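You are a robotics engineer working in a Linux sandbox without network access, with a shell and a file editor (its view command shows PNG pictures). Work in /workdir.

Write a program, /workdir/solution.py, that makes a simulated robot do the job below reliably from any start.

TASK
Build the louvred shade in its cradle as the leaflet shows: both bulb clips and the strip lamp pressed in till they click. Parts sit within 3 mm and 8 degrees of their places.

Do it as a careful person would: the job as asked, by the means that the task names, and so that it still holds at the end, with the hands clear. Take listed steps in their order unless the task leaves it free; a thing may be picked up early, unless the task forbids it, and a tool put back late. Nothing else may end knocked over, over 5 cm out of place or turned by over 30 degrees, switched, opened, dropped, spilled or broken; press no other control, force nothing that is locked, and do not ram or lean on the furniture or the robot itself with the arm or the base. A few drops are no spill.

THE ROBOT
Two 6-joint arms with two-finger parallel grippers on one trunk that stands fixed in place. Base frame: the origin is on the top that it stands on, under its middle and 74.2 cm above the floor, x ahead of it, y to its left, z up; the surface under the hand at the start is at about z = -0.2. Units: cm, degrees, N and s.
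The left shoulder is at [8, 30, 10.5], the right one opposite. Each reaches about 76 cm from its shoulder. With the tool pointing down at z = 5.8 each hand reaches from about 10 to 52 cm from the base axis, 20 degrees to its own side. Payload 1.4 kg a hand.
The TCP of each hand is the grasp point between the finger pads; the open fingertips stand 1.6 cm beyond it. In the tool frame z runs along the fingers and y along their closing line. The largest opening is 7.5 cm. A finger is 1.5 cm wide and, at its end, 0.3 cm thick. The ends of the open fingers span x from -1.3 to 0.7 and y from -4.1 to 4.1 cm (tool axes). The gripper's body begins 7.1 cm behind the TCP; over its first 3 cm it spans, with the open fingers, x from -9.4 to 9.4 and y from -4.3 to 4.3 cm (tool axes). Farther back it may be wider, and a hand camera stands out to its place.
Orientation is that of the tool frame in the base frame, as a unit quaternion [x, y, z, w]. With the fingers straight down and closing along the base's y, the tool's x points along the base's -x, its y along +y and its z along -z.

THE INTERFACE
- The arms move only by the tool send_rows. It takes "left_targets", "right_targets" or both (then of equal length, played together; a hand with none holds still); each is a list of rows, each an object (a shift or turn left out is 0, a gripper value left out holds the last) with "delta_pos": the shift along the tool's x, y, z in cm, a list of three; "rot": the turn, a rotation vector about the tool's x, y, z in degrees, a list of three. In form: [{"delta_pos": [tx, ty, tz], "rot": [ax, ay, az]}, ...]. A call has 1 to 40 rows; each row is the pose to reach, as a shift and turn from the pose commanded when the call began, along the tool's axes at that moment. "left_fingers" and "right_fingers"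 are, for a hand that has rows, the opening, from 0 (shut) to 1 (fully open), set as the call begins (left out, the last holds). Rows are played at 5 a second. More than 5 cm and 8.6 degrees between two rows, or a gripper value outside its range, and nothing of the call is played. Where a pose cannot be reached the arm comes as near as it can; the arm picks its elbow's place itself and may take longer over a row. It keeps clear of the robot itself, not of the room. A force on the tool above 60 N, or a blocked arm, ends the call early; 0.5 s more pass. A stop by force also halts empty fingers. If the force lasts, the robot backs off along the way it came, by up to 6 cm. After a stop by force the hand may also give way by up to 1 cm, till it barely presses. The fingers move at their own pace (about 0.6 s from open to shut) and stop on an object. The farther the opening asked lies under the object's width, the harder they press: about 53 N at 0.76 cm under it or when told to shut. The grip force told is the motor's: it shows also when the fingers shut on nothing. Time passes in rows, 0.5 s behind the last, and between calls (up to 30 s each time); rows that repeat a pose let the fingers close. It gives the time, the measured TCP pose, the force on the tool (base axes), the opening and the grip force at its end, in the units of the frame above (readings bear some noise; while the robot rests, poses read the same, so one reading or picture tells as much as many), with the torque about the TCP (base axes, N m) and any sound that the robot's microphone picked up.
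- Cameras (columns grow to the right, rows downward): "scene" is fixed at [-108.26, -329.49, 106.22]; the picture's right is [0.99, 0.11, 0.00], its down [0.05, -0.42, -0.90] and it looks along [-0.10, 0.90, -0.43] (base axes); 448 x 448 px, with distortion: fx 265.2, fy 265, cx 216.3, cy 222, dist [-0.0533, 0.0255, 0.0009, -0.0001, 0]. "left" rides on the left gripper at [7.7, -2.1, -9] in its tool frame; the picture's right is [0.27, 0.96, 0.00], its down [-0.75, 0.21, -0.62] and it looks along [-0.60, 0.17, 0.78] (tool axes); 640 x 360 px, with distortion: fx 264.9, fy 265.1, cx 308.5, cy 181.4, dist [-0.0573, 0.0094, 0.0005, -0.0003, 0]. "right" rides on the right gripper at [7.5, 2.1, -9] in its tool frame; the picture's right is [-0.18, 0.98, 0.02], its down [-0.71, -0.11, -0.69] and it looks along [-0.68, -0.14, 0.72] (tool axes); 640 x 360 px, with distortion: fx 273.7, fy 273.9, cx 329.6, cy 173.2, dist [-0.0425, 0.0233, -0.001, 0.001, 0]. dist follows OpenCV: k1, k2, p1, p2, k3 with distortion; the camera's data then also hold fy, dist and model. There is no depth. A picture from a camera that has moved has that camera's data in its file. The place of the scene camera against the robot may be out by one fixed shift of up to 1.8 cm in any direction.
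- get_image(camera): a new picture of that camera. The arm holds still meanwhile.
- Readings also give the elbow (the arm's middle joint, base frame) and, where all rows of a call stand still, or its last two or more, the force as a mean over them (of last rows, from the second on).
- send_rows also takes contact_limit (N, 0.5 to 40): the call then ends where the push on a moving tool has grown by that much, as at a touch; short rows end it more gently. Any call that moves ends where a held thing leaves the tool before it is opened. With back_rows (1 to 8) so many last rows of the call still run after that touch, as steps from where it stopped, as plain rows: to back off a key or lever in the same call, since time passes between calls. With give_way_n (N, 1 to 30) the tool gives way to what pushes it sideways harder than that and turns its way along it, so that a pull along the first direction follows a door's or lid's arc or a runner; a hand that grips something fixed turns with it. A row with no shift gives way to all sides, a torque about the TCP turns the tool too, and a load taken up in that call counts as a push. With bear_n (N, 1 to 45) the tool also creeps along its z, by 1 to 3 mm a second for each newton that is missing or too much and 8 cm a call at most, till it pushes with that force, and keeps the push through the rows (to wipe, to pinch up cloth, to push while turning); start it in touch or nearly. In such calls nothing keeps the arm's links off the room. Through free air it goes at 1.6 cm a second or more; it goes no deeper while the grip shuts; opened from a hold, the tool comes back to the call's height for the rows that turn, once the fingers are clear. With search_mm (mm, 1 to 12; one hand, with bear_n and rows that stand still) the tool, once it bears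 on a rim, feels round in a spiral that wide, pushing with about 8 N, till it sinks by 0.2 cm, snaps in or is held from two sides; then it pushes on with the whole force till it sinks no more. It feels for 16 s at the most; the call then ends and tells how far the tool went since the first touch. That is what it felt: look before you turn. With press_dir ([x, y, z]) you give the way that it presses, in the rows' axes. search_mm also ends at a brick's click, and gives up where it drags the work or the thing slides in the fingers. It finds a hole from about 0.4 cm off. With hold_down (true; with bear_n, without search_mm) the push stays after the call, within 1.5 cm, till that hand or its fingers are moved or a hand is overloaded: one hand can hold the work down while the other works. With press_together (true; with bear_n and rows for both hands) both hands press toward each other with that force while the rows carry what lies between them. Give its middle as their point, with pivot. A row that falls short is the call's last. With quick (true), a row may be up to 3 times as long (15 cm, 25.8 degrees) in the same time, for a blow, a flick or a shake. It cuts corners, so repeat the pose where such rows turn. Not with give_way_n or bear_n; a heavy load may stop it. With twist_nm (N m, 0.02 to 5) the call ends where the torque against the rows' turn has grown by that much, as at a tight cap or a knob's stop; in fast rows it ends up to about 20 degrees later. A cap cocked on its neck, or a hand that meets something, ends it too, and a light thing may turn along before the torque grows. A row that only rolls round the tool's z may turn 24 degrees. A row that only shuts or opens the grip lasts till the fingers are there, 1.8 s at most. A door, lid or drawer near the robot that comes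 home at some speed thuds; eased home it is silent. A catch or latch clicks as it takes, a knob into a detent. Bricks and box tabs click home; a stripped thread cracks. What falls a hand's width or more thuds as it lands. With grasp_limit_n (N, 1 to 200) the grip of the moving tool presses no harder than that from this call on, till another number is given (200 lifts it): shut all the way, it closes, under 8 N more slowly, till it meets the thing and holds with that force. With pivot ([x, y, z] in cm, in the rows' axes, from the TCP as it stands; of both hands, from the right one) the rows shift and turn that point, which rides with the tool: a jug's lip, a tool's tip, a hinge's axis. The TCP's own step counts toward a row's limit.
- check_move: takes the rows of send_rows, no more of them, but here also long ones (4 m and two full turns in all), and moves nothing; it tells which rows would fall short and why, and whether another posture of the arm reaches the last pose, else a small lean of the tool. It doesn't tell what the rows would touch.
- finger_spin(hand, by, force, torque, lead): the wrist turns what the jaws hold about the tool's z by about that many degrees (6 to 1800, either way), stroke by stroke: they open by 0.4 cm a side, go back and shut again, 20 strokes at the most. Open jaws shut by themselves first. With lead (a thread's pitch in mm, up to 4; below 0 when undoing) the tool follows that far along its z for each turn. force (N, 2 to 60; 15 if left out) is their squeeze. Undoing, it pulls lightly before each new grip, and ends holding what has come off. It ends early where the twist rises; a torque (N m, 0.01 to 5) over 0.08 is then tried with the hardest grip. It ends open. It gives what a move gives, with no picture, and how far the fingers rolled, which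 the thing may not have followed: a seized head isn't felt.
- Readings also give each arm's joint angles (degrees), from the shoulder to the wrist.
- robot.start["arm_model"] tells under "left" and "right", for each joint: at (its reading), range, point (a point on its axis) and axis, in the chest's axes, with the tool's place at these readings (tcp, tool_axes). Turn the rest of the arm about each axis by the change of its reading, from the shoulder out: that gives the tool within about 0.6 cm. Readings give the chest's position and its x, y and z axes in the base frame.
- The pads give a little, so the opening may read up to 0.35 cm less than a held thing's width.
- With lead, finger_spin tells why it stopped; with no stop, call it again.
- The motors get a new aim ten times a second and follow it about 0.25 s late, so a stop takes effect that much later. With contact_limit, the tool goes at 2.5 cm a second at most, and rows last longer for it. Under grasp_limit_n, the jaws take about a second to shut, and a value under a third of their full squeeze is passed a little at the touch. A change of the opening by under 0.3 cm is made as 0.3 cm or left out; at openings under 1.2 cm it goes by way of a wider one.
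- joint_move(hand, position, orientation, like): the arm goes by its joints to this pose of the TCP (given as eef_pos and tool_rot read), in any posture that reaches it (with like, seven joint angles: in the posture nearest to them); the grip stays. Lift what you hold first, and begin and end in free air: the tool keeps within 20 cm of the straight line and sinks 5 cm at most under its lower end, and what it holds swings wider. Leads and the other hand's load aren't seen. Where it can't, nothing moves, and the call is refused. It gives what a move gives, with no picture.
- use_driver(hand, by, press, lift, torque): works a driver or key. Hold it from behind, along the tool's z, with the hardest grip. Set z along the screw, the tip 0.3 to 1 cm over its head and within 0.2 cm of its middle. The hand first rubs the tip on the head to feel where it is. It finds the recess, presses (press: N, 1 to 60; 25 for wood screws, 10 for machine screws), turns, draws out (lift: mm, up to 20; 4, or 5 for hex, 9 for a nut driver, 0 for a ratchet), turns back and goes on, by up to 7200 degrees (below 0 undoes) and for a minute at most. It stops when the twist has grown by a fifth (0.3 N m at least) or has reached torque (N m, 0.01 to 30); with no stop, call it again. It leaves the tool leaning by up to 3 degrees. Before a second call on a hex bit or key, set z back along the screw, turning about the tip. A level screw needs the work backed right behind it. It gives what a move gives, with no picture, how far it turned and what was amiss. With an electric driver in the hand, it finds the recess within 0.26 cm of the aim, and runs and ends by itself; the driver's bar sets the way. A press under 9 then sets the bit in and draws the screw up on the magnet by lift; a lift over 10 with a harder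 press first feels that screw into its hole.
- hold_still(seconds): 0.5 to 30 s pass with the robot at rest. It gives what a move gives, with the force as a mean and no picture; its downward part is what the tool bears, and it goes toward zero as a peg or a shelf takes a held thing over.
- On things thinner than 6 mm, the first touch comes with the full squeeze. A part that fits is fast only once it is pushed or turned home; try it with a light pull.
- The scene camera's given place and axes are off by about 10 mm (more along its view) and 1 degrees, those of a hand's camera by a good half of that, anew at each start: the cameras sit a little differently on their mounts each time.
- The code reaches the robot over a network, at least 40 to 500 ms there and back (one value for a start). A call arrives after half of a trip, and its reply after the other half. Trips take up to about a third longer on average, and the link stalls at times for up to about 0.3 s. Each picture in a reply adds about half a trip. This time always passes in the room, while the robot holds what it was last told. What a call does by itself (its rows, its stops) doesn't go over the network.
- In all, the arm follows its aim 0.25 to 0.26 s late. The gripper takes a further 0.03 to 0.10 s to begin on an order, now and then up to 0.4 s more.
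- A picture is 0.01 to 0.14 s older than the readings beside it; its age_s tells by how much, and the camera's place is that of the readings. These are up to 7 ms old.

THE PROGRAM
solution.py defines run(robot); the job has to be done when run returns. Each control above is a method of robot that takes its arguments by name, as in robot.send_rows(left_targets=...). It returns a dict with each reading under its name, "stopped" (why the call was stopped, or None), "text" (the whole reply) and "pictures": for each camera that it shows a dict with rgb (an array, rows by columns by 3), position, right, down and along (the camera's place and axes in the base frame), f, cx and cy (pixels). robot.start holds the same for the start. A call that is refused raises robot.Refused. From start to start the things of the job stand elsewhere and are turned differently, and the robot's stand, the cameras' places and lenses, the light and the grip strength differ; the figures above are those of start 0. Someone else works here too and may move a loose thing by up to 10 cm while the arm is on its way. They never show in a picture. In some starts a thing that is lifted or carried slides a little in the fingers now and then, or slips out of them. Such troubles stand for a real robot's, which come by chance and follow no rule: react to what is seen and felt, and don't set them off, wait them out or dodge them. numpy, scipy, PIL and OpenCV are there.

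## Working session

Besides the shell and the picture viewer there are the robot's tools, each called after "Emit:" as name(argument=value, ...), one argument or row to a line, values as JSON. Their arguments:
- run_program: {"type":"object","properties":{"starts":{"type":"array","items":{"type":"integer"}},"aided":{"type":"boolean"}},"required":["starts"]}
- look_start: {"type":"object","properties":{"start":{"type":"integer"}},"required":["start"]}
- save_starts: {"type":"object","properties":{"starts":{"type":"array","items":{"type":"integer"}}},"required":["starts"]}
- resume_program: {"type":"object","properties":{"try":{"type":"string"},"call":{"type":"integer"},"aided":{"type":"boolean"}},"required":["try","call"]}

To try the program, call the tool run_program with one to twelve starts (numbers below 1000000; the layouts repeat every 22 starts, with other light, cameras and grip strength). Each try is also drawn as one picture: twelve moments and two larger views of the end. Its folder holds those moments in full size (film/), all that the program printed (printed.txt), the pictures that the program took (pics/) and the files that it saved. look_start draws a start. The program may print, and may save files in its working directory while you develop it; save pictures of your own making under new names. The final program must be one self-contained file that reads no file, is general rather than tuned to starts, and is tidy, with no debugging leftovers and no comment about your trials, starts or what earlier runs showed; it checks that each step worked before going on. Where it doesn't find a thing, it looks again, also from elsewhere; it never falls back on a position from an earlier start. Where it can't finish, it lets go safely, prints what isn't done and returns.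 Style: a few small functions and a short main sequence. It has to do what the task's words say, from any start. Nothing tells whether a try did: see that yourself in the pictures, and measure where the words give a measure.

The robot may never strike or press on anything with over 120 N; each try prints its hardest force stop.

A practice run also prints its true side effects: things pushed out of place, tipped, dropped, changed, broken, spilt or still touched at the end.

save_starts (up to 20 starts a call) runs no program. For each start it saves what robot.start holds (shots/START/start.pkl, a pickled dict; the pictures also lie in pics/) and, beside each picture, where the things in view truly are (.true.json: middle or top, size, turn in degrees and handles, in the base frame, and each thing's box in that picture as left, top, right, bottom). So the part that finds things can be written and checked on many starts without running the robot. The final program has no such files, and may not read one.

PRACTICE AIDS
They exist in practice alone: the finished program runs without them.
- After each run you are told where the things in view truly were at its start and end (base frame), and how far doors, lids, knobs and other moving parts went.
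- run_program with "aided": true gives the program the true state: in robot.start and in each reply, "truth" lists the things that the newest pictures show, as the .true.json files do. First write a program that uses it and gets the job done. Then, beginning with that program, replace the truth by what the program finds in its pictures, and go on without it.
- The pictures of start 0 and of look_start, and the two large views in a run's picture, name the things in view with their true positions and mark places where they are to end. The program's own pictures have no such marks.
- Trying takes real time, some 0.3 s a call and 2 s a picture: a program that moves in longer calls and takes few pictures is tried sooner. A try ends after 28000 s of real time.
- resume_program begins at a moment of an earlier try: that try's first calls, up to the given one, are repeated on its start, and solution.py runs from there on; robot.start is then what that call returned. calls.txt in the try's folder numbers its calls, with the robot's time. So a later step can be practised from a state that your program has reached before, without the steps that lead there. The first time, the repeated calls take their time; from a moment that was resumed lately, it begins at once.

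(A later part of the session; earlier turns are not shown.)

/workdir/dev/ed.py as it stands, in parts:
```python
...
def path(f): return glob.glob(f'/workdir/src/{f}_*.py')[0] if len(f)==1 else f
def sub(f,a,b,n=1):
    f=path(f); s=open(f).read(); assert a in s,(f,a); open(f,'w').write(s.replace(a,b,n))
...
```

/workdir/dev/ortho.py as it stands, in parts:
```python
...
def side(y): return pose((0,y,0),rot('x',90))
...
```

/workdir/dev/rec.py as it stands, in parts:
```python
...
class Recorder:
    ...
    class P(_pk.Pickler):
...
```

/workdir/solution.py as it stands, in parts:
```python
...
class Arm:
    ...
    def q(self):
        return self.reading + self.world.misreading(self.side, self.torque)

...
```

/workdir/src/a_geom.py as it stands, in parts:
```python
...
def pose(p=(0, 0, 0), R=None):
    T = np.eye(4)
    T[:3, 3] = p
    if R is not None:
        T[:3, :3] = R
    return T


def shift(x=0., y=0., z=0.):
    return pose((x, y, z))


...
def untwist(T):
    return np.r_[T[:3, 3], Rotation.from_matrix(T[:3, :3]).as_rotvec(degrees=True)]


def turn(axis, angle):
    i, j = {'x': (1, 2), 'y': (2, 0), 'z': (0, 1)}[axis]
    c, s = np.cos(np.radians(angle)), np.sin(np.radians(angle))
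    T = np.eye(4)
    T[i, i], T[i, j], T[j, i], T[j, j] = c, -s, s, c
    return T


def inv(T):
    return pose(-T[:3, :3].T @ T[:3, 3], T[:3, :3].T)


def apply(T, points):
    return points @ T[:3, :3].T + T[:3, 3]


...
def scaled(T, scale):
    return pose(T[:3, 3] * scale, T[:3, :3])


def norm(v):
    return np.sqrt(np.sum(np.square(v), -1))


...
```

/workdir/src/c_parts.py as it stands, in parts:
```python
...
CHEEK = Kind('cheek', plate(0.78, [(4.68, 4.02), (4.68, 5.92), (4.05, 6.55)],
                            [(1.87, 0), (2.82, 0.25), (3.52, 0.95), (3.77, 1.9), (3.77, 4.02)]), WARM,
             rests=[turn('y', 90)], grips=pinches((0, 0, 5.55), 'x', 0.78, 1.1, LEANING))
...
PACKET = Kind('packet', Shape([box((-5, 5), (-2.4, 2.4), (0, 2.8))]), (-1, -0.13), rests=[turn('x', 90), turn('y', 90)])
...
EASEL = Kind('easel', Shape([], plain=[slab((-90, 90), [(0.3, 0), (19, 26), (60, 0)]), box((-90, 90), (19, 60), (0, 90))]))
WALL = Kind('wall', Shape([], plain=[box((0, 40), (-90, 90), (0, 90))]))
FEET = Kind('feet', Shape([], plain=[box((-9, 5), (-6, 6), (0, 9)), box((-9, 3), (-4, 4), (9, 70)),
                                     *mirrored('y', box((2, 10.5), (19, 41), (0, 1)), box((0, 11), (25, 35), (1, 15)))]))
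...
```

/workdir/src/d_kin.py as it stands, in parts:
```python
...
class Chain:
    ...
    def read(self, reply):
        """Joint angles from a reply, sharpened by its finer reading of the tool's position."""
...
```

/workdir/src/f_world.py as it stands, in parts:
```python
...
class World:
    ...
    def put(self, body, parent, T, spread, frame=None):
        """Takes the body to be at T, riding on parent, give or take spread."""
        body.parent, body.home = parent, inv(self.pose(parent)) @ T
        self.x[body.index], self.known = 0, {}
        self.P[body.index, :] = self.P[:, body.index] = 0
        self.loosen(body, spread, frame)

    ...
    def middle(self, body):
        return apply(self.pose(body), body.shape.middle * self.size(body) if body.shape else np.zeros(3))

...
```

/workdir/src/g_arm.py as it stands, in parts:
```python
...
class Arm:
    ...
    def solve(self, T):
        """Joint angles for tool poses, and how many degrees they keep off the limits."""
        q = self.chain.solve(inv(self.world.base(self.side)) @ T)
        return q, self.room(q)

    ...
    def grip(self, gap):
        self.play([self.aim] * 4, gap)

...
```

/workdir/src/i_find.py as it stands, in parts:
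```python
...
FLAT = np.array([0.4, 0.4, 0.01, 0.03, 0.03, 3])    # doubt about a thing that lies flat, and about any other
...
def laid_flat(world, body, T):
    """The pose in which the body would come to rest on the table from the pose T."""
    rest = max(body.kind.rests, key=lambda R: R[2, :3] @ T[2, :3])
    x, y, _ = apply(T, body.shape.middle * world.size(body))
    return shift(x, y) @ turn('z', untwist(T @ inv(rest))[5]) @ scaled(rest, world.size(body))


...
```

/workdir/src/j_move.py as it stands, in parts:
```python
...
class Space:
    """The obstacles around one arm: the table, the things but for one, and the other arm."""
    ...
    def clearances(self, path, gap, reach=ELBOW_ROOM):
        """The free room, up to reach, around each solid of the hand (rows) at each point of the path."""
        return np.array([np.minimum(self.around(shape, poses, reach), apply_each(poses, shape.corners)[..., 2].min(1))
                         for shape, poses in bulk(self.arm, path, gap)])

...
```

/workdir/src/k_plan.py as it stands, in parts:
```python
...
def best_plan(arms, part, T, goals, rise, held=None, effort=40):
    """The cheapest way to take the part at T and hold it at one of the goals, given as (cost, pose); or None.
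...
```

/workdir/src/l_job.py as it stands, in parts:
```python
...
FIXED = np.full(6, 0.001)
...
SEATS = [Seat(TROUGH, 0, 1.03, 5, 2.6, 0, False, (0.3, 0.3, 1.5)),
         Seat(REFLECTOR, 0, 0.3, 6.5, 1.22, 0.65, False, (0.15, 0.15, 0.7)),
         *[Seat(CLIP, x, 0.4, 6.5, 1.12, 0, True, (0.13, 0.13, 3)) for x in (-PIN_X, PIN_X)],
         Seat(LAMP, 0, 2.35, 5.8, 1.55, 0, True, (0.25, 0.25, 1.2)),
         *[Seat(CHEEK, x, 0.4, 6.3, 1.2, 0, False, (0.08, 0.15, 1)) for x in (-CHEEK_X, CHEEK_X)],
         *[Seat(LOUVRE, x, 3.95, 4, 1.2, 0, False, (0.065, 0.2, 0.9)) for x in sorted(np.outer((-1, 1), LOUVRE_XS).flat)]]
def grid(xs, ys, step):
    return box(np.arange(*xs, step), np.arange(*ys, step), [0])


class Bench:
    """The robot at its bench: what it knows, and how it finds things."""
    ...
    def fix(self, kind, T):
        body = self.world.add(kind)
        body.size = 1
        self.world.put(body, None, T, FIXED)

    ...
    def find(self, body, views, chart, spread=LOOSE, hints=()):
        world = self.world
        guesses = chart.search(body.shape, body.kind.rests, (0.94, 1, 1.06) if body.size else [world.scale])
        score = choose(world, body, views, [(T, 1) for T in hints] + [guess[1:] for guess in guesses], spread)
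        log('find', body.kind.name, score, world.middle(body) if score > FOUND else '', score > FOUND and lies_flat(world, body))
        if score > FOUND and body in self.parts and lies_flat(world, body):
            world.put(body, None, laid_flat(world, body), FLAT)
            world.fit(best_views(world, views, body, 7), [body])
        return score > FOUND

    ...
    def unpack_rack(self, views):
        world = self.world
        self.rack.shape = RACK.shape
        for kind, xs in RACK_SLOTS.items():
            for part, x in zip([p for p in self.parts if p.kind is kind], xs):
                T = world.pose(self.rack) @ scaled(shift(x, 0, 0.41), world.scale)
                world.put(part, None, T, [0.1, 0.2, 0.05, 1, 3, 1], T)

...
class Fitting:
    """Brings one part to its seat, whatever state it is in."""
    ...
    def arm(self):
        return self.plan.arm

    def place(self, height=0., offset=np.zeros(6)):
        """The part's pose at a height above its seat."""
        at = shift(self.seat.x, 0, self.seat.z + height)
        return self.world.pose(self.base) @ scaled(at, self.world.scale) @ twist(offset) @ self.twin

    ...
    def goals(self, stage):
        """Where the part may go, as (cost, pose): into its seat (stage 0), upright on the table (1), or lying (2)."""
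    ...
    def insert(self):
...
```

```bash
cd /workdir; cat dev/build.py dev/rec.py dev/core.py dev/t4.py dev/ed.py dev/l; ls runs dev
```

```text
"""build.py final | dev [k=v ...] [ck=runs/xxx:i]"""
import sys,glob,re,base64,os
os.chdir('/workdir')
src=''.join(open(f).read() for f in sorted(glob.glob('src/*.py')))
if sys.argv[1]=='final':
    src=''.join(l for l in src.splitlines(True) if not re.match(r'\s*log(_\w+)?[( ]',l))
else:
    DEV={}
    for a in sys.argv[2:]:
        k,v=a.split('=')
        if k=='ck':
            r,i=v.split(':'); f=glob.glob(f'runs/{r}/ck{i}_*.pkl')[0]
            DEV.update({'from':int(i),'call':int(f.split('_')[-1][:-4]),'state':base64.b64encode(open(f,'rb').read()).decode()}); print('resume',r,DEV['call'])
        elif k=='x': src+='\n'+open(v).read()
        else: DEV[k]=eval(v)
    src="import os; os.environ['OPENBLAS_NUM_THREADS']='1'\n"+src+open('dev/rec.py').read()+f'DEV = {DEV!r}\n'
compile(src,'solution.py','exec'); open('solution.py','w').write(src)


import pickle as _pk, time as _tm, traceback as _tb, io as _io, base64 as _b64, zlib as _zl
cv2.setNumThreads(1)
np.set_printoptions(precision=2, suppress=True, linewidth=250)
REC = None
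class Recorder:
    def __init__(s, robot, n=0):
        s.r = robot; s.start = robot.start; s.Refused = robot.Refused; s.f = open('log.pkl', 'wb'); s.n = n; s.truth = []; s.out = open('log.txt', 'w'); s.views = open('looks.pkl', 'wb'); s.log('start', {}, s.start)
    def log(s, name, kw, r):
        r = dict(r); r['pictures'] = {k: {a: b for a, b in p.items() if a != 'rgb'} for k, p in (r.get('pictures') or {}).items()}
        s.truth = r.get('truth') or s.truth
        _pk.dump((name, kw, r), s.f); s.f.flush()
        odd = [l for l in r['text'].split('\n') if not l.startswith(('left_', 'right_', 'chest', 'clock', 'left joints', 'right joints', 'taken', 'truth', 'stops so far'))]
        if odd and name not in ('start', 'get_image') and REC: log('  TEXT', ' | '.join(odd)[:300])
    def __getattr__(s, name):
        if name.startswith('__'): raise AttributeError(name)
        def call(**kw):
            r = getattr(s.r, name)(**kw); s.n += 1; s.log(name, kw, r); return r
        return call
def log(*a):
    t = ' '.join(f'{x:.2f}' if isinstance(x, (float, np.floating)) else '[' + ' '.join(f'{y:.2f}' if i < 3 else f'{y:.1f}' for i, y in enumerate(x)) + ']' if isinstance(x, np.ndarray) and x.ndim == 1 else str(x) for x in a)
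    if REC: print(REC.n, t, file=REC.out, flush=True)
    else: print(t)
def log_trouble(t):
    log('TROUBLE', t); DEV['troubles'] = DEV.get('troubles', 99) - 1
    if DEV['troubles'] < 0: raise SystemError('too many troubles')
def log_truth(f):
    tr = [t for t in REC.truth if t['name'].endswith('trough')]; ps = [t for t in REC.truth if t['name'].endswith(f.part.kind.name) or f.part.kind.name in t['name']]
    if not tr or not ps: return ''
    m = apply(inv(f.world.pose(f.world.stand)), f.world.middle(f.part)); p = min(ps, key=lambda t: norm(t['centre'] - m)); t = tr[0]
    if p is t: return f"T{t['centre']} {t['yaw']} {t['tilt']}"
    R = f.world.pose(f.base)[:3, :3]; s = f.world.scale
    d = (np.array(p['centre']) - t['centre']) @ R + [-f.seat.x * s, 0, (RIM / 2 - f.seat.z - f.part.shape.middle[2]) * s]
    return f"T({d[0]:.2f} {d[1]:.2f} {d[2]:.2f} y{(p['yaw'] - t['yaw'] + 90) % 180 - 90:.0f} t{p['tilt']})"
def overlay(world, view, things, z=1.5, g=0.6):
    im = cv2.resize(np.uint8(255 * (np.arange(256) / 255) ** g)[view.rgb], None, fx=z, fy=z, interpolation=cv2.INTER_CUBIC)
    for t in things:
        o = Outline(world, view, t, 6)
        for (u, v), m in zip(o.uv, o.marks()):
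            cv2.circle(im, (int((u + .5) * z), int((v + .5) * z)), 1 if z > 1.6 else 0, (0, 255, 0) if m > 0.3 else (255, 0, 255), -1)
    return im
def _shared():
    g = {k: v for k, v in globals().items() if isinstance(v, (Kind, Shape)) or isinstance(v, type) and v.__module__ == Kind.__module__}
    g.update({k + '.shape': v.shape for k, v in list(g.items()) if isinstance(v, Kind)}); g.update({f'HAND{k}': v for k, v in HAND.items()}); g['robot'] = REC
    return g
def dumps(o):
    ids = {id(v): k for k, v in _shared().items() if v is not None}; b = _io.BytesIO()
    class P(_pk.Pickler):
        def persistent_id(s, o): return ids.get(id(o))
    P(b).dump(o); return _zl.compress(b.getvalue(), 1)
def loads(b):
    g = _shared()
    class U(_pk.Unpickler):
        def persistent_load(s, k): return g[k]
    return U(_io.BytesIO(_zl.decompress(b))).load()
def log_view(world, view, body, beside, scores):
    log('  view', body.kind.name, np.array(scores), np.array([world.support([view], b) for b in beside]))
    pic = dict(f=view.focal[0], fy=view.focal[1], cx=view.centre[0], cy=view.centre[1], dist=view.lens); k = world.known; world.known = {}
    if REC: _pk.dump((REC.n, dumps((world, view.side, pic, view.postures, body, beside))), REC.views); REC.views.flush()
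    world.known = k
_Bench, _run, _fit = Bench, run, Fitting.run
def _fitrun(f):
    i = f.bench.parts.index(f.part)
    if i < DEV.get('from', 0) or i in DEV.get('skip', ()): return
    for v in f.bench.models.values(): v.rgb = v.colour = None; v.edges = (0, 0, 0, v.edges[3])
    f.world.known = {}; open(f'ck{i}_{REC.n}.pkl', 'wb').write(dumps(f.bench)); log(f'=== {i}', f.part.kind.name, f'cpu {_tm.process_time():.0f}')
    if i >= DEV.get('to', 99): raise SystemError('end of the test')
    _fit(f)
Fitting.run = _fitrun
_look, _survey, VIEWS = Arm.look, Bench.survey, []
def _lookrec(a):
    v = _look(a)
    if VIEWS is not None and 'state' not in DEV: VIEWS.append((REC.n, v))
    return v
def _surveyrec(b):
    global VIEWS
    _survey(b); _pk.dump([(n, v.side, v.postures, v.wobble) for n, v in VIEWS], open('survey.pkl', 'wb')); VIEWS = None
    for a in b.arms: log('lag', a.lag[:6].round(2).tolist(), a.lag[12:])
Arm.look, Bench.survey = _lookrec, _surveyrec
_play = Arm.play
def _playrec(a, aims, gap=None):
    r0, a0 = a.reading, a.aim
    _play(a, aims, gap)
    _pk.dump(dict(n=REC.n, side=a.side, r0=r0, a0=a0, aims=np.array(aims), r=a.reading, w=a.chain.weight(a.reading), held=a.held and a.held.kind.name, bias=a.lag), open('ctl.pkl', 'ab'))
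Arm.play = _playrec
def run(robot):
    global REC
    REC = Recorder(robot, DEV.get('call', 0))
    if 'state' in DEV:
        b = loads(_b64.b64decode(DEV['state']))
        Bench.__init__ = lambda s, r: s.__dict__.update(b.__dict__); Bench.survey = lambda s: None
    try: _run(REC)
    except SystemError as e: print(e)
    except Exception: print(_tb.format_exc()[-900:]); log(_tb.format_exc())
    log(f'END cpu {_tm.process_time():.0f}')
import sys,pickle,time,glob,os,json; sys.path.insert(0,'/workdir/dev')
os.environ.setdefault('OPENBLAS_NUM_THREADS','1')
from show import *
for f in sorted(glob.glob('/workdir/src/*.py'))+['/workdir/dev/rec.py']: exec(compile(open(f).read(),f,'exec'))
DEV={}
def stream(f):
    f=open(f,'rb'); L=[]
    while True:
        try: L.append(pickle.load(f))
        except Exception: return L
def readlog(run): return stream(f'{run}/log.pkl')
def getpic(run,L,n,side):
    p=dict(L[n][2]['pictures'][side]); k=sum(side in e[2]['pictures'] for e in L[n+1:]); fs=sorted(glob.glob(f'{run}/pics/*_{side}.png'),key=lambda f:int(os.path.basename(f).split('_')[0])); p['rgb']=cv2.imread(fs[-1-k])[...,::-1].copy(); return p
class Run:
    def __init__(s,name):
        s.d=glob.glob(f'/workdir/runs/{name}*')[0] if not os.path.isdir(f'/workdir/runs/{name}') else f'/workdir/runs/{name}'; s.L=readlog(s.d); s.looks=dict(stream(s.d+'/looks.pkl'))
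        m=__import__('re').search(r"'call': (\d+)",open(s.d+'/solution.py').read()); s.n0=int(m[1]) if m else 0
    def pic(s,n):
        side=list(s.L[n-s.n0][2]['pictures'])[0]; return getpic(s.d,s.L,n-s.n0,side)
    def look(s,n):
        W,side,pic,po,body,beside=loads(s.looks[n]); return W,View(side,s.pic(n),po),body,list(beside)
    def ck(s,i): return loads(open(glob.glob(f'{s.d}/ck{i}_*.pkl')[0],'rb').read())
exec(open('/workdir/dev/core.py').read())
for r in sys.argv[1:]:
    b=Run(r).ck(2); W=b.world; T=W.pose(b.bodies[0] if 0 else W.bodies[-1])@shift(x=-54)@turn('z',180); b.spots=apply(T, grid((-33, 22), (-21, 5), 3))
    for i in (2,3,4,5,6,7,12):
        f=Fitting(b,b.parts[i],SEATS[i]); t=time.time()
        try: f.decide()
        except Trouble as e: print(i,e)
import re,glob
def path(f): return glob.glob(f'/workdir/src/{f}_*.py')[0] if len(f)==1 else f
def sub(f,a,b,n=1):
    f=path(f); s=open(f).read(); assert a in s,(f,a); open(f,'w').write(s.replace(a,b,n))
def redef(f,name,new):
    """replace the def/class called name by new"""
    f=path(f); L=open(f).read().split('\n'); I=[i for i,l in enumerate(L) if re.match(rf'\s*(def|class) {name}\b',l)]; assert len(I)==1,(name,I); i=I[0]
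    ind=len(L[i])-len(L[i].lstrip()); j=i+1
    while j<len(L) and (not L[j].strip() or len(L[j])-len(L[j].lstrip())>ind): j+=1
    if new:
        while not L[j-1].strip(): j-=1
    L[i:j]=new.strip('\n').split('\n') if new else []; open(f,'w').write('\n'.join(L))
#!/bin/bash
# l run from to [grep -v pattern]
awk -v a=$2 -v b=$3 '$1>=a && $1<=b' /workdir/runs/$1/log.txt | grep -Ev "${4:-XXXX}" | sed 's/-0\.00/0/g; s/0\.00/0/g; s/-0\.0\b/0/g; s/\b0\.0\b/0/g; s/\b0\./\./g; s/ \[\]//; s/\[0 0 0 0 0 0\]/=/'
dev:
base0.py
build.py
cal5.pkl
cams0.pkl
core.py
ctl.py
ctl2.py
ed.py
ev.py
fake.py
geo.py
l
mask0.pkl
match0.pkl
mont.py
orth.py
ortho.py
par.pkl
par1.pkl
params.py
pfit.py
plan1.py
rec.py
s1.py
s2.py
s3.py
s4.py
s5.py
sfm1.py
sfm2.py
sfm3.py
show.py
state1.pkl
t1.py
t2.py
t3.py
t4.py
v.py

runs:
002_start1
003_start0
004_start0
005_start0
006_start0
008_start21
009_start0
009_start1
009_start2
009_start22
010_start14
010_start21
010_start5
011_start5
012_start0
012_start3
012_start5
013_start0
013_start15
013_start3
013_start5
```

```bash
cd /workdir; cat dev/plan1.py dev/fake.py dev/v.py dev/show.py; ls shots shots/0 shots/0/pics; python - <<'E'
import json,glob
for f in sorted(glob.glob('shots/0/pics/*.true.json'))[-1:]:
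    for t in json.load(open(f)): print(t)
E
```

```text
import sys; sys.path.insert(0,'dev')
from base0 import *
class Rb: start=pickle.load(open('shots/0/start.pkl','rb'))
np.set_printoptions(precision=1,suppress=True)
rng=np.random.default_rng(0)
body=np.array([[0,4,1.6],[0,-4,1.6],[9.4,4,-7],[9.4,-4,-7],[-9.4,5,-7],[-9.4,-5,-7]])
def height(p):
    x,y=p[:2]
    h=3.
    if x>47: h=max(h,4+(x-47)*2.5)
    if 26<x and -35<y<-17: h=max(h,9.5)
    if 14<x<42 and 3<y<38: h=max(h,8.0)
    if 26<x and -20<y<20: h=max(h,6.5)
    return h
def sample(a,target,n,dist,spread):
    out=[]
    tries=0
    while len(out)<n:
        tries+=1
        if tries%3000==0: dist=(dist[0]+1,dist[1]+1); print(target,dist)
        t=np.array(target)+rng.uniform(-1,1,3)*spread
        R=Rot.from_rotvec(np.r_[rng.uniform(-1,1,2)*0.75,0]).as_matrix()@rot('z',rng.uniform(-180,180))@DOWN
        C=pose((0,0,0),R)@a.X
        ray=C[:3,:3]@np.array([rng.uniform(-.3,.3),rng.uniform(-.35,-.1),1]); ray/=np.linalg.norm(ray)
        eye=t-ray*rng.uniform(*dist)
        G=pose(eye-C[:3,3],R)
        if any(p[2]<height(p) for p in body@R.T+G[:3,3]): continue
        if G[0,3]<14: continue
        q,e=a.kin.ik(G)
        if e>0.05 or abs(q[5])>112 or q[3]>86 or q[2]<30 or q[2]>135: continue
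        out.append(q)
    return out
def order(qs,q):
    out=[];qs=list(qs)
    while qs:
        i=np.argmin([np.abs(x-q).sum() for x in qs]); q=qs.pop(i); out.append(q)
    return out
L=Arm(Rb,'left'); R=Arm(Rb,'right')
ql=sample(L,(27,20,2),8,(20,30),(3,3,0))+sample(L,(34,30,3),6,(10,17),(1,1,0))+sample(L,(20,11,3),6,(10,17),(1,1,0))+sample(L,(36,2,1),12,(16,30),(3,8,0))+sample(L,(47,10,2),4,(12,20),(1,2,0))+sample(L,(18,-2,0),5,(12,20),(1,2,0))
qr=sample(R,(41,-26,2),9,(15,28),(5,1,0))+sample(R,(32,-26,3),5,(12,18),(1,1,0))+sample(R,(24,-29.7,.6),8,(10,13),(0,0,0))+sample(R,(36,-4,1),12,(16,30),(3,8,0))+sample(R,(48,-7,2),4,(12,20),(1,2,0))+sample(R,(20,-14,0),6,(12,24),(1,5,0))
plan={'left':[q.round(1).tolist() for q in order(ql,L.kin.at)],'right':[q.round(1).tolist() for q in order(qr,R.kin.at)]}
open('dev/s2.py','w').write('PLAN='+repr(plan)+'''
def run(robot):
    A={h:Arm(robot,h) for h in ('left','right')}
    log=[]
    def snap(a,tag):
        p=robot.get_image(camera=a.h)
        log.append(dict(h=a.h,tag=tag,pic=p['pictures'][a.h],truth=p.get('truth'),r={k:v for k,v in a.r.items() if k not in('truth','text')},cmd=a.cmd))
    def up(a,q):
        T=a.kin.fk(q); T[2,3]=max(T[2,3],14); return a.kin.ik(T,q)[0]
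    def go(a,q):
        q0=a.kin.ik(a.cmd,a.q)[0]; W=[q0,up(a,q0),up(a,q),q]; P=[]
        for u,v in zip(W,W[1:]):
            n=int(max(1,np.abs(v-u).sum()/6)); P+=[a.kin.fk(u+(v-u)*k/n) for k in range(1,n+1)]
        a.send(P+[P[-1]]*2)
        if a.r['stopped']: print('STOP',a.r['text'])
    for h,a in A.items():
        for q in PLAN[h]:
            go(a,np.array(q)); snap(a,'view')
        s=1 if h=='left' else -1
        go(a,a.view_q(np.array([38,8*s,22.]),(60,5*s,16))[0])
        for f in (1,.75,.5,.25,.1,0,1):
            a.send([a.cmd]*4,fingers=f); snap(a,'finger')
        go(a,a.kin.at)
    L,R=A['left'],A['right']
    go(L,L.view_q(np.array([30,22,22.]),(30,-10,16))[0])
    for yaw in (0,60,120,-60):
        go(R,R.kin.ik(pose([30,-10,12],rot('z',yaw)@DOWN))[0]); L.r=R.r; snap(L,'hand')
    pickle.dump(log,open('log.pkl','wb'))
''')
import runpy
runpy.run_path('/workdir/solution.py'); print('ok')
"""v.py run n n n ... [z=1] [cols=3] [raw=1] [crop=x,y,w,h]"""
exec(open('/workdir/dev/core.py').read())
o=dict(z=1,cols=3,raw=0,crop=None); ims=[]; lab=[]
for a in sys.argv[1:]:
    if '=' in a: o[a.split('=')[0]]=eval(a.split('=')[1])
for a in sys.argv[1:]:
    if '=' in a: continue
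    if '_' in a: R=Run(a); continue
    n=int(a); z=o['z']
    if n in R.looks and not o['raw']:
        W,v,b,bs=R.look(n); im=overlay(W,v,[b]+bs,z)
    else: im=cv2.resize(bright(R.pic(n)['rgb']),None,fx=z,fy=z,interpolation=cv2.INTER_CUBIC if z>1 else cv2.INTER_AREA)
    im=im[::-1,::-1]
    if o['crop']: x,y,w,h=[int(c*z) for c in o['crop']]; im=im[y:y+h,x:x+w]
    ims.append(im); lab.append(n)
montage(ims,'/workdir/pics/m.png',o['cols'],1,lab,flip=False)
import numpy as np, cv2
def bright(rgb,g=0.6):
    return (255*(rgb/255.)**g).astype(np.uint8)
def montage(ims,out,cols=4,sc=1.0,labels=None,flip=True):
    T=[]
    for i,im in enumerate(ims):
        if flip: im=im[::-1,::-1]
        im=np.ascontiguousarray(cv2.resize(np.ascontiguousarray(im),None,fx=sc,fy=sc,interpolation=cv2.INTER_AREA if sc<1 else cv2.INTER_CUBIC))
        cv2.putText(im,str(labels[i] if labels is not None else i),(3,14),0,0.5,(255,255,0),1)
        T.append(im)
    h=max(t.shape[0] for t in T); w=max(t.shape[1] for t in T)
    W=np.zeros((h*((len(T)+cols-1)//cols),w*cols,3),np.uint8)
    for i,t in enumerate(T): W[i//cols*h:i//cols*h+t.shape[0],i%cols*w:i%cols*w+t.shape[1]]=t
    cv2.imwrite(out,W[...,::-1])
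def undist(p):
    K=np.array([[p['f'],0,p['cx']],[0,p['fy'],p['cy']],[0,0,1]])
    return cv2.undistort(p['rgb'],K,np.array(p['dist']))
def gridcrop(im,x,y,w,h,z,step=20):
    o=cv2.resize(np.ascontiguousarray(im[y:y+h,x:x+w]),None,fx=z,fy=z,interpolation=cv2.INTER_CUBIC)
    for u in range((x+step-1)//step*step,x+w,step):
        cv2.putText(o,str(u),(int((u-x+.5)*z)-10,o.shape[0]-3),0,0.35,(0,255,255),1)
        for v in range((y+step-1)//step*step,y+h,step):
            cv2.circle(o,(int((u-x+.5)*z),int((v-y+.5)*z)),1,(0,255,255),-1)
    for v in range((y+step-1)//step*step,y+h,step): cv2.putText(o,str(v),(0,int((v-y+.5)*z)+3),0,0.35,(0,255,255),1)
    return o
shots:
0
1
10
11
12
13
14
15
16
17
18
19
2
20
21
22
26
3
33
34
36
4
5
6
7
8
9

shots/0:
pics
start.pkl

shots/0/pics:
000_left.json
000_left.png
000_left.true.json
000_right.json
000_right.png
000_right.true.json
000_scene.json
000_scene.png
000_scene.true.json
time_s
things
```

```bash
cd /workdir; ls runs/013_start0 runs/013_start0/film; ls start0 start0/pics
```

```text
runs/013_start0:
calls.txt
ck0_66.pkl
ck1_85.pkl
ck2_123.pkl
ck3_165.pkl
ctl.pkl
film
film.png
log.pkl
log.txt
looks.pkl
pics
printed.txt
solution.py

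runs/013_start0/film:
00_0s.png
01_26s.png
02_55s.png
03_74s.png
04_102s.png
05_154s.png
06_197s.png
07_249s.png
08_315s.png
09_372s.png
10_462s.png
11_559s.png
start0:
pics

start0/pics:
000_left.json
000_left.png
000_right.json
000_right.png
000_scene.json
000_scene.png
```

```bash
cd /workdir; python - <<'E'
import json,glob
for t in json.load(open('shots/0/pics/000_scene.true.json'))['things']: print({k:v for k,v in t.items() if k!='box'})
E
tail -30 runs/013_start3/log.txt | cut -c1-200
```

```text
{'name': 'slotted trough', 'centre': [27.1, 20.4, 2.5], 'size': [27.3, 8.2, 5.5], 'yaw': 53.0, 'tilt': 0, 'foot_top_z': [-0.2, 5.2]}
{'name': 'brass louvre', 'centre': [34.6, -26.3, 1.6], 'size': [0.2, 9.2, 2.8], 'yaw': 5.0, 'tilt': 3, 'foot_top_z': [0.1, 3.0]}
{'name': 'brass louvre', 'centre': [37.6, -26.0, 1.6], 'size': [0.2, 9.2, 2.8], 'yaw': 5.0, 'tilt': 3, 'foot_top_z': [0.1, 3.0]}
{'name': 'brass louvre', 'centre': [40.6, -25.8, 1.6], 'size': [0.2, 9.2, 2.8], 'yaw': 5.0, 'tilt': 3, 'foot_top_z': [0.1, 3.0]}
{'name': 'brass louvre', 'centre': [43.5, -25.5, 1.6], 'size': [0.2, 9.2, 2.8], 'yaw': 5.0, 'tilt': 3, 'foot_top_z': [0.1, 3.0]}
{'name': 'brass louvre', 'centre': [46.4, -25.3, 1.6], 'size': [0.2, 9.2, 2.8], 'yaw': 5.0, 'tilt': 3, 'foot_top_z': [0.1, 3.0]}
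{'name': 'brass louvre', 'centre': [49.2, -25.1, 1.6], 'size': [0.2, 9.2, 2.8], 'yaw': 5.0, 'tilt': 3, 'foot_top_z': [0.1, 3.0]}
{'name': 'walnut end cheek', 'centre': [31.7, -26.5, 3.4], 'size': [0.8, 9.2, 6.4], 'yaw': 5.0, 'tilt': 0, 'foot_top_z': [0.1, 6.6]}
{'name': 'walnut end cheek', 'centre': [52.2, -24.8, 3.4], 'size': [0.8, 9.2, 6.4], 'yaw': 5.0, 'tilt': 0, 'foot_top_z': [0.1, 6.6]}
{'name': 'bulb clip', 'centre': [39.5, -36.1, 0.6], 'size': [1.8, 2.7, 2.8], 'yaw': 39.0, 'tilt': 90, 'foot_top_z': [-0.2, 1.5]}
{'name': 'strip lamp', 'centre': [47.8, 1.9, 1.9], 'size': [22.7, 2.4, 2.4], 'yaw': -85.0, 'tilt': 5, 'foot_top_z': [0.6, 3.3]}
{'name': 'dimmer packet', 'centre': [29.0, -39.8, 1.1], 'size': [9.3, 4.5, 2.8], 'yaw': -47.0, 'tilt': 0, 'foot_top_z': [-0.2, 2.5]}
{'name': 'white spares box inner wall', 'centre': [41.5, -52.7, -0.1], 'handles': [[42.1, -51.3, -0.1]], 'moves': 'turns', 'axis': [0.93, -0.36, 0.0], 'pivot': [40.7, -54.9, -0.1], 'now': 0.0, 'shut_open': [90.0, 0.0]}
{'name': 'white spares box wall top', 'centre': [40.6, -55.2, -0.1], 'moves': 'turns', 'axis': [0.93, -0.36, 0.0], 'pivot': [40.5, -55.5, -0.1], 'now': 0.0, 'shut_open': [90.0, 0.0]}
{'name': 'white spares box front wall', 'centre': [39.7, -57.7, -0.1], 'moves': 'turns', 'axis': [0.93, -0.36, 0.0], 'pivot': [38.8, -59.9, -0.1], 'now': -0.0, 'shut_open': [90.0, 0.0]}
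{'name': 'leaflet', 'centre': [61.2, 3.8, 13.0], 'size': [42.0, 19.3, 26.5], 'yaw': -85.0, 'tilt': 0, 'foot_top_z': [-0.2, 26.3]}
259 press 8 [0.01 0.13 0.13 0.2 -0.2 -0.1] [1.0, 1.0, 6.5] T(0.10 -0.00 0.07 y0 t3)
260   TEXT heard: snap
260 press 16 [-0.02 0.07 0.10 0.3 -0.3 -0.2] [-0.3, -0.2, 13.5] T(0.10 -0.00 0.07 y0 t3)
261   view lamp [0.34 0.47 0.21] [0.56 0.46]
261 in hand [0.01 0.00 0.12 0.0 -0.8 -0.0] [-0.04 0.02 0.03 0.2 -1.0 0.2]
265   view lamp [0.31 0.41 0.07] [0.50]
265 check [-0.04 0.04 0.27 0.0 0.6 -0.2] T(0.00 0.00 0.07 y0 t3)
265 === 5 cheek cpu 37
265 plan cheek right 20.76 2.78
267   view cheek [0.62 0.59 0.54] []
267 seen [-0.06 -0.01 0.01 -0.2 0.1 -0.2]
269   view cheek [0.65 0.62 0.58] []
271 grip [-0.08 -0.02 0.06 0.4 0.2 0.4] 0.70 0.78
273   view cheek [0.19 0.66 0.63] []
273 in hand [-0.10 -0.05 -0.08 -0.4 1.2 -0.4] 
275   view cheek [0.58 0.57 0.35] [0.52 0.54]
275 in hand [0.00 -0.00 -0.00 0.0 -0.0 -0.0] [0.40 0.18 5.74 0.6 -0.1 -1.1]
277   view cheek [0.61 0.59 0.56] [0.45 0.47]
277 in hand [0.00 0.00 -0.00 0.0 -0.0 0.0] [0.06 -0.00 1.98 -0.1 -0.1 -0.2]
278 above [0.04 -0.08 1.43 -0.2 -0.0 0.4]
279 down [-0.01 0.01 0.12 -0.1 -0.0 0.4] T(-0.06 -0.17 0.09 y1 t1)
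280   view cheek [0.47 0.44 0.43] [0.46 0.50]
280 in hand [0.00 0.00 -0.00 0.0 -0.0 0.0] [0.01 0.02 0.16 -0.2 0.0 0.4]
284   view cheek [0.44 0.43 0.40] [0.45]
284 check [-0.00 0.00 0.00 -0.0 -0.0 0.0] T(-0.06 -0.05 0.09 y0 t0)
284 === 6 cheek cpu 38
284 TROUBLE there is no way to grip it
284 TROUBLE there is no way to grip it
284 TROUBLE there is no way to grip it
284 END cpu 38
```

View /workdir/runs/013_start3/film.png

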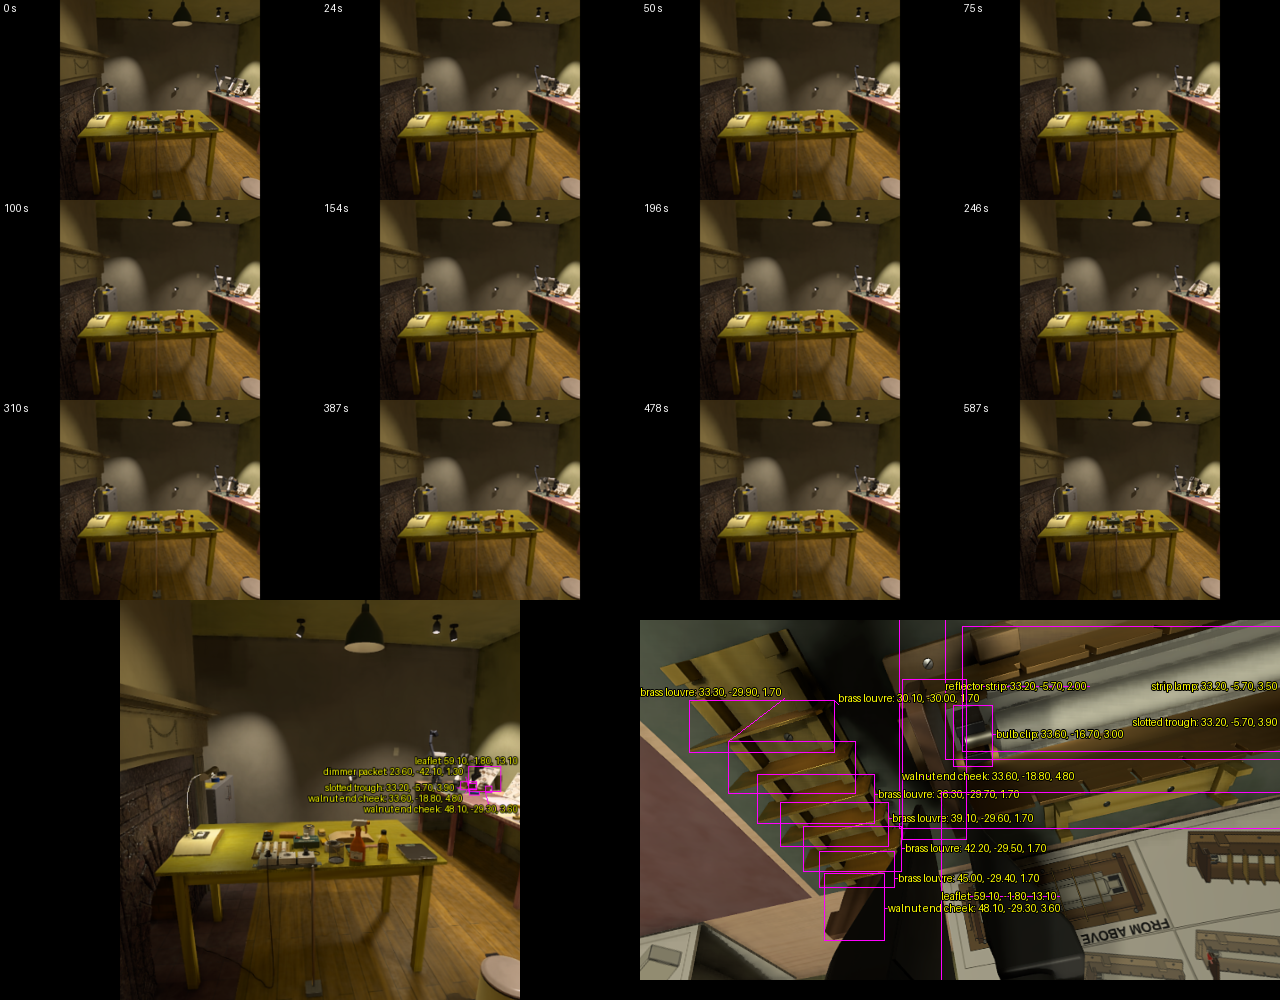

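```bash
cd /workdir; cat > dev/lay.py <<'E'
exec(open('/workdir/dev/core.py').read())
def things(n):
    out=[]
    for c in ('scene','left','right'):
        for t in json.load(open(f'/workdir/shots/{n}/pics/000_{c}.true.json'))['things']:
            if not any(t['name']==o['name'] and t['centre']==o['centre'] for o in out): out.append(t)
    return out
def bench_for(n):
    class Rb: start=pickle.load(open(f'/workdir/shots/{n}/start.pkl','rb'))
    b=Bench(Rb); W=b.world; th=things(n)
    lf=min([t for t in th if t['name']=='leaflet'],key=lambda t:abs(t['centre'][1]-10)); z0=lf['foot_top_z'][0]
    W.put(W.stand,None,shift(z=-z0),FIXED)
    ch=sorted([t for t in th if 'cheek' in t['name']],key=lambda t:t['centre'][0]); a,c=[np.array(t['centre']) for t in ch]
    W.x[0]=s=norm(c-a)/21; yaw=np.degrees(np.arctan2(*(c-a)[1::-1])); R=pose((a+c)/2*[1,1,0])@turn('z',yaw)
    T=R@turn('z',-90)@shift(-24*s,-3.5*s); b.T=T; b.th=th
    E=pose(np.array(lf['centre'])*[1,1,0],T[:3,:3])@shift(y=-9.65); b.E=E
    b.fix(EASEL,E); b.fix(FEET,np.eye(4)); b.fix(WALL,T@turn('z',180)@shift(x=54))
    W.put(b.cradle,None,T,FIXED); W.put(b.rack,None,R,FIXED); b.unpack_rack([])
    b.spots=apply(T, grid((-33, 22), (-21, 5), 3))
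    for t in th:
        if 'packet' in t['name']: W.put(b.packet,None,pose(np.array(t['centre'])*[1,1,0])@turn('z',t['yaw'])@PACKET.rests[0 if t['tilt']<20 else 1 if t['foot_top_z'][1]-z0<6 else 2],FIXED)
    return b
def seat(b,i):
    f=Fitting(b,b.parts[i],SEATS[i]); b.world.put(f.part,f.base,f.place(),FIXED)
E
cat > dev/t5.py <<'E'
exec(open('/workdir/dev/lay.py').read())
for n in range(22):
    try: b=bench_for(n)
    except Exception as e: print(n,'ERR',e); continue
    W=b.world
    sh=b.arms[1].chain.base
    print(n,f's={W.scale:.2f}','cradle',untwist(b.T)[[0,1,5]].round(1),'easel in cr',untwist(inv(b.T)@b.E)[:2].round(1),'r far cheek',norm((W.middle(b.parts[6])-sh)[:2]).round(1),'r far seat',norm((apply(b.T,np.array([-13.11*W.scale,0,0]))-sh)[:2]).round(1),
      'pk',apply(inv(b.T),W.middle(b.packet)).round(0) if b.packet.home is not None else '', [(apply(inv(b.T),np.array(t['centre'])).round(0)[:2].tolist(),round(t['yaw']-untwist(b.T)[5])) for t in b.th if t['name']=='leaflet'][1:])
E
python dev/t5.py
```

```text
0 s=0.98 cradle [ 36.6  -2.5 -85.3] easel in cr [-4.2 15.4] r far cheek 46.5 r far seat 50.0 pk [ 37. -11.   1.] []
1 s=0.93 cradle [ 37.8  -3.6 -83.8] easel in cr [-4.2 15.8] r far cheek 47.4 r far seat 49.1 pk [ 34. -10.   1.] []
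2 ERR min() iterable argument is empty
3 s=1.00 cradle [ 33.3  -5.9 -87.8] easel in cr [-3.2 16.3] r far cheek 42.1 r far seat 45.7 pk [ 36. -11.   2.] []
4 s=1.05 cradle [ 37.9  -3.8 -86.6] easel in cr [-4.4 16.7] r far cheek 48.1 r far seat 50.6 pk [40. -2.  1.] []
5 s=1.02 cradle [ 38.   -9.9 -94.8] easel in cr [-2.6 15.7] r far cheek 44.6 r far seat 47.0 pk [36. -8.  1.] []
6 s=1.08 cradle [ 36.    1.8 -83.2] easel in cr [-0.9 16.1] r far cheek 48.8 r far seat 54.0 pk [44. -0.  1.] []
7 ERR min() iterable argument is empty
8 ERR min() iterable argument is empty
9 s=1.03 cradle [ 34.   -3.3 -86. ] easel in cr [-2.5 15.6] r far cheek 44.2 r far seat 48.4 pk [40. -2.  1.] []
10 s=1.05 cradle [ 38.3  -6.  -89. ] easel in cr [-2.4 16.2] r far cheek 47.4 r far seat 49.5 pk [ 44. -11.   1.] []
11 s=1.00 cradle [ 38.2  -8.9 -95.8] easel in cr [-4.7 16.3] r far cheek 43.9 r far seat 47.8 pk [44. -2.  1.] []
12 ERR [Errno 2] No such file or directory: '/workdir/shots/12/pics/000_scene.true.json'
13 ERR not enough values to unpack (expected 2, got 1)
14 ERR min() iterable argument is empty
15 s=1.05 cradle [ 31.4  -7.  -92.9] easel in cr [-3.1 15.7] r far cheek 38.9 r far seat 45.0 pk [38. -2.  1.] []
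16 ERR min() iterable argument is empty
17 s=1.05 cradle [ 37.4  -4.9 -90.3] easel in cr [-1.9 15.9] r far cheek 46.0 r far seat 50.0 pk [39. -3.  2.] []
18 s=1.01 cradle [ 38.1  -7.6 -93.5] easel in cr [-3.4 14.6] r far cheek 44.8 r far seat 48.5 pk [40. -4.  1.] []
19 ERR min() iterable argument is empty
20 ERR min() iterable argument is empty
21 s=1.07 cradle [  39.1   10.2 -136.3] easel in cr [-1.1 16. ] r far cheek 27.4 r far seat 66.1 pk [39. -7.  1.] [([72.0, 26.0], 0)]
```

```bash
cd /workdir; python - <<'E'
import sys; sys.path.insert(0,'dev')
from ed import *
sub('l','laid_flat(world, body), FLAT)','laid_flat(world, body, world.pose(body)), FLAT)')
E
cat > dev/t5.py <<'E'
exec(open('/workdir/dev/lay.py').read())
def cost(b,i,j):
    f=Fitting(b,b.parts[i],SEATS[j]); p=best_plan(b.arms,f.part,b.world.pose(f.part),f.goals(0),f.seat.clear)
    if not p: return '   --   '
    t=np.degrees(np.arcsin(p.grip.pose[2,0]))
    return f'{p.arm.side[0]}{p.cost:3.0f}/{t:3.0f}/{p.opening:.1f}'
for n in range(22):
    try: b=bench_for(n)
    except Exception as e: continue
    for i in range(5): seat(b,i)
    s=f'{n:2} '+' '.join(cost(b,i,j) for i in (5,6) for j in (5,6))
    seat(b,5); seat(b,6)
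    print(s,'|',*[cost(b,i,j) for i in (7,12) for j in (7,12)],'|',cost(b,9,9))
E
python dev/t5.py
```

```text
 0    --    r 23/-10/2.8    --       --    | r 29/-20/2.2 r 21/-10/2.2 r 31/-20/2.2 r 23/-10/2.2 | r 25/-10/2.2
 1 r 34/-30/2.8 r 22/-10/2.8    --       --    | r 28/-20/2.2 r 20/-10/2.2 r 30/-20/2.2 r 24/-10/2.2 | r 24/-10/2.2
 3 r 34/-30/2.8 r 22/-10/2.8 r 43/-20/2.8 r 28/-10/2.8 | r 26/-10/2.2 r 17/  0/2.2 r 25/-10/2.2 r 19/  0/2.2 | r 22/-10/2.2
 4    --    r 23/-10/2.8    --       --    | r 31/-20/2.2 r 22/-10/2.2 r 33/-20/2.2 r 26/-10/2.2 | r 27/-20/2.2
 5 r 33/-30/2.8 r 22/-10/2.8 r 62/-20/2.8 r 38/-10/2.8 | r 30/-10/2.2 r 19/  0/2.2 r 26/-20/2.2 r 21/-10/2.2 | r 23/-10/2.2
 6    --    r 24/-10/2.8    --       --    |    --    r 22/-10/2.2    --    r 28/-10/2.2 | r 28/-20/2.2
 9    --    r 22/-10/2.8    --    r 33/-10/2.8 | r 29/-20/2.2 r 18/  0/2.2 r 27/-20/2.2 r 20/  0/2.2 | r 23/-10/2.2
10 r 36/-30/2.8 r 23/-10/2.8    --       --    | r 31/-20/2.2 r 22/-10/2.2 r 31/-20/2.2 r 24/-10/2.2 | r 26/-10/2.2
11 r 37/-30/2.8 r 22/-10/2.8    --    r 35/-10/2.8 | r 28/-20/2.2 r 19/  0/2.2 r 27/-20/2.2 r 21/-10/2.2 | r 23/-10/2.2
15 r 39/-30/2.8 r 23/  0/2.8 r 38/-30/2.8 r 24/  0/2.8 | r 26/-10/2.2 r 16/  0/2.2 r 23/-10/2.2 r 17/  0/2.2 | r 20/  0/2.2
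17 r 52/-30/2.8 r 22/-10/2.8    --       --    | r 30/-20/2.2 r 20/  0/2.2 r 29/-20/2.2 r 22/-10/2.2 | r 25/-10/2.2
18 r 36/-30/2.8 r 22/-10/2.8    --    r 38/-10/2.8 | r 29/-20/2.2 r 19/  0/2.2 r 27/-20/2.2 r 21/-10/2.2 | r 23/-10/2.2
21 l 25/-20/2.8 l 22/-10/2.8    --    r 29/ -0/2.8 | l 30/-10/2.2 l 26/  0/2.2    --    r 35/ 10/2.2 | l 60/ -0/2.2
```

```bash
cd /workdir; cat > dev/t6.py <<'E'
exec(open('/workdir/dev/lay.py').read())
np.set_printoptions(precision=1)
for n in map(int,sys.argv[1:]):
    b=bench_for(n); W=b.world
    for i in range(5): seat(b,i)
    a=b.arms[1]; part=b.parts[6]; S=Space(a,but=part); f=Fitting(b,part,SEATS[5])
    for g in CHEEK.grips:
        G=scaled(g.pose,W.scale); T=W.pose(part)@G; q,room=a.solve(T)
        t=np.degrees(np.arcsin(g.pose[2,0]))
        if t>5: continue
        s=f'{t:3.0f} pick {q.round(0)} {room:.0f} {a.solve(shift(z=3)@T)[1]:.0f} {S.clearances([q],2.8)[:,0]}'
        best=max([(a.solve(P@G)[1],i,P) for i,(c,P) in enumerate(f.goals(0))]); T=best[2]@G; q,room=a.solve(T)
        print(s,f'place {q.round(0)} {room:.0f} {a.solve(shift(z=6.3)@T)[1]:.0f} {S.clearances([q],1)[:,0]}')
E
python dev/t6.py 0 6
```

```text
-40 pick [  -3.   51.   49.   86.  -40. -100.] 2 -7 [1.3 1.5 1.5 1.5 1.5] place [61. 35. 75. 45. 32. 49.] 43 29 [ 1.5  1.3  1.5  1.5 -0.3]
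-30 pick [  1.  48.  51.  83. -30. -95.] 5 -3 [1.3 1.5 1.5 1.5 1.5] place [58. 41. 62. 58. 24. 49.] 30 14 [ 1.5  1.3  1.5  1.5 -0.5]
-20 pick [  4.  47.  52.  81. -20. -90.] 7 -1 [1.4 1.5 1.5 1.5 1.5] place [55. 50. 45. 72. 15. 49.] 16 -10 [1.5 1.2 1.5 1.5 0.3]
-10 pick [  8.  47.  52.  80. -10. -87.] 8 -0 [1.5 1.5 1.5 1.5 1.5] place [53. 66. 14. 93.  7. 47.] -10 -11 [1.1 1.1 1.5 1.5 1.5]
 -0 pick [ 12.  48.  51.  80.  -0. -83.] 8 -1 [1.5 1.5 1.5 1.5 1.5] place [  58.   50.   46.   84.   -0. -127.] -9 -19 [ 1.5  1.5  1.5  1.5 -0. ]
  0 pick [ 1. 47. 53. 80. -0. 86.] 8 0 [1.5 1.5 1.5 1.5 1.5] place [  58.   50.   46.   84.    0. -127.] -9 -19 [ 1.5  1.5  1.5  1.5 -0. ]
-10 pick [ 5. 47. 52. 81. 10. 90.] 7 -1 [1.5 1.5 1.5 1.5 1.5] place [53. 66. 14. 93.  7. 47.] -10 -11 [1.1 1.1 1.5 1.5 1.5]
-20 pick [ 8. 48. 51. 83. 20. 94.] 5 -3 [1.5 1.4 1.5 1.5 1.5] place [55. 50. 45. 72. 15. 49.] 16 -10 [1.5 1.2 1.5 1.5 0.3]
-30 pick [12. 50. 48. 86. 30. 99.] 2 -7 [1.5 1.3 1.5 1.5 1.5] place [58. 41. 62. 58. 24. 49.] 30 14 [ 1.5  1.3  1.5  1.5 -0.5]
-40 pick [ 16.  54.  43.  91.  39. 104.] -3 -13 [1.5 1.3 1.5 1.5 1.5] place [61. 35. 75. 45. 32. 49.] 43 29 [ 1.5  1.3  1.5  1.5 -0.3]
-40 pick [  0.  63.  26.  97. -40. -98.] -9 -18 [1.5 1.5 1.5 1.5 1.5] place [65. 48. 53. 56. 33. 51.] 29 -1 [ 0.8  1.5 -1.   1.5 -5.8]
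-30 pick [  4.  59.  30.  92. -30. -94.] -4 -16 [1.5 1.5 1.5 1.5 1.5] place [62. 59. 28. 75. 24. 52.] 4 -10 [ 0.8  1.5 -1.   1.5 -5.1]
-20 pick [  7.  58.  31.  91. -20. -90.] -3 -15 [1.5 1.5 1.5 1.5 1.5] place [60. 67. 14. 87. 16. 51.] -10 -10 [ 0.8  0.8  0.4  1.5 -3. ]
-10 pick [ 11.  58.  31.  91. -10. -86.] -3 -14 [1.5 1.5 1.5 1.5 1.5] place [57. 68. 14. 92.  8. 50.] -10 -10 [ 0.4  0.5  1.5  1.5 -1.6]
 -0 pick [ 14.  60.  28.  92.  -0. -82.] -4 -14 [1.5 1.5 1.5 1.5 1.5] place [55. 69. 14. 97.  0. 48.] -10 -15 [-0.3 -0.3  1.5  1.5  0.7]
  0 pick [ 4. 58. 33. 89. -0. 87.] -1 -14 [1.5 1.5 1.5 1.5 1.5] place [55. 69. 14. 97. -0. 48.] -10 -15 [-0.3 -0.3  1.5  1.5  0.7]
-10 pick [ 8. 58. 31. 91. 10. 91.] -3 -15 [1.5 1.5 1.5 1.5 1.5] place [57. 68. 14. 92.  8. 50.] -10 -10 [ 0.4  0.5  1.5  1.5 -1.6]
-20 pick [11. 61. 26. 95. 20. 95.] -7 -16 [1.5 1.5 1.5 1.5 1.5] place [60. 67. 14. 87. 16. 51.] -10 -10 [ 0.8  0.8  0.4  1.5 -3. ]
-30 pick [ 15.  67.  14. 103.  30.  99.] -15 -18 [1.5 1.5 1.5 1.5 1.5] place [62. 59. 28. 75. 24. 52.] 4 -10 [ 0.8  1.5 -1.   1.5 -5.1]
-40 pick [ 18.  69.  14. 106.  39. 104.] -18 -21 [1.5 1.2 1.5 1.5 1.5] place [65. 48. 53. 56. 33. 51.] 29 -1 [ 0.8  1.5 -1.   1.5 -5.8]
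```

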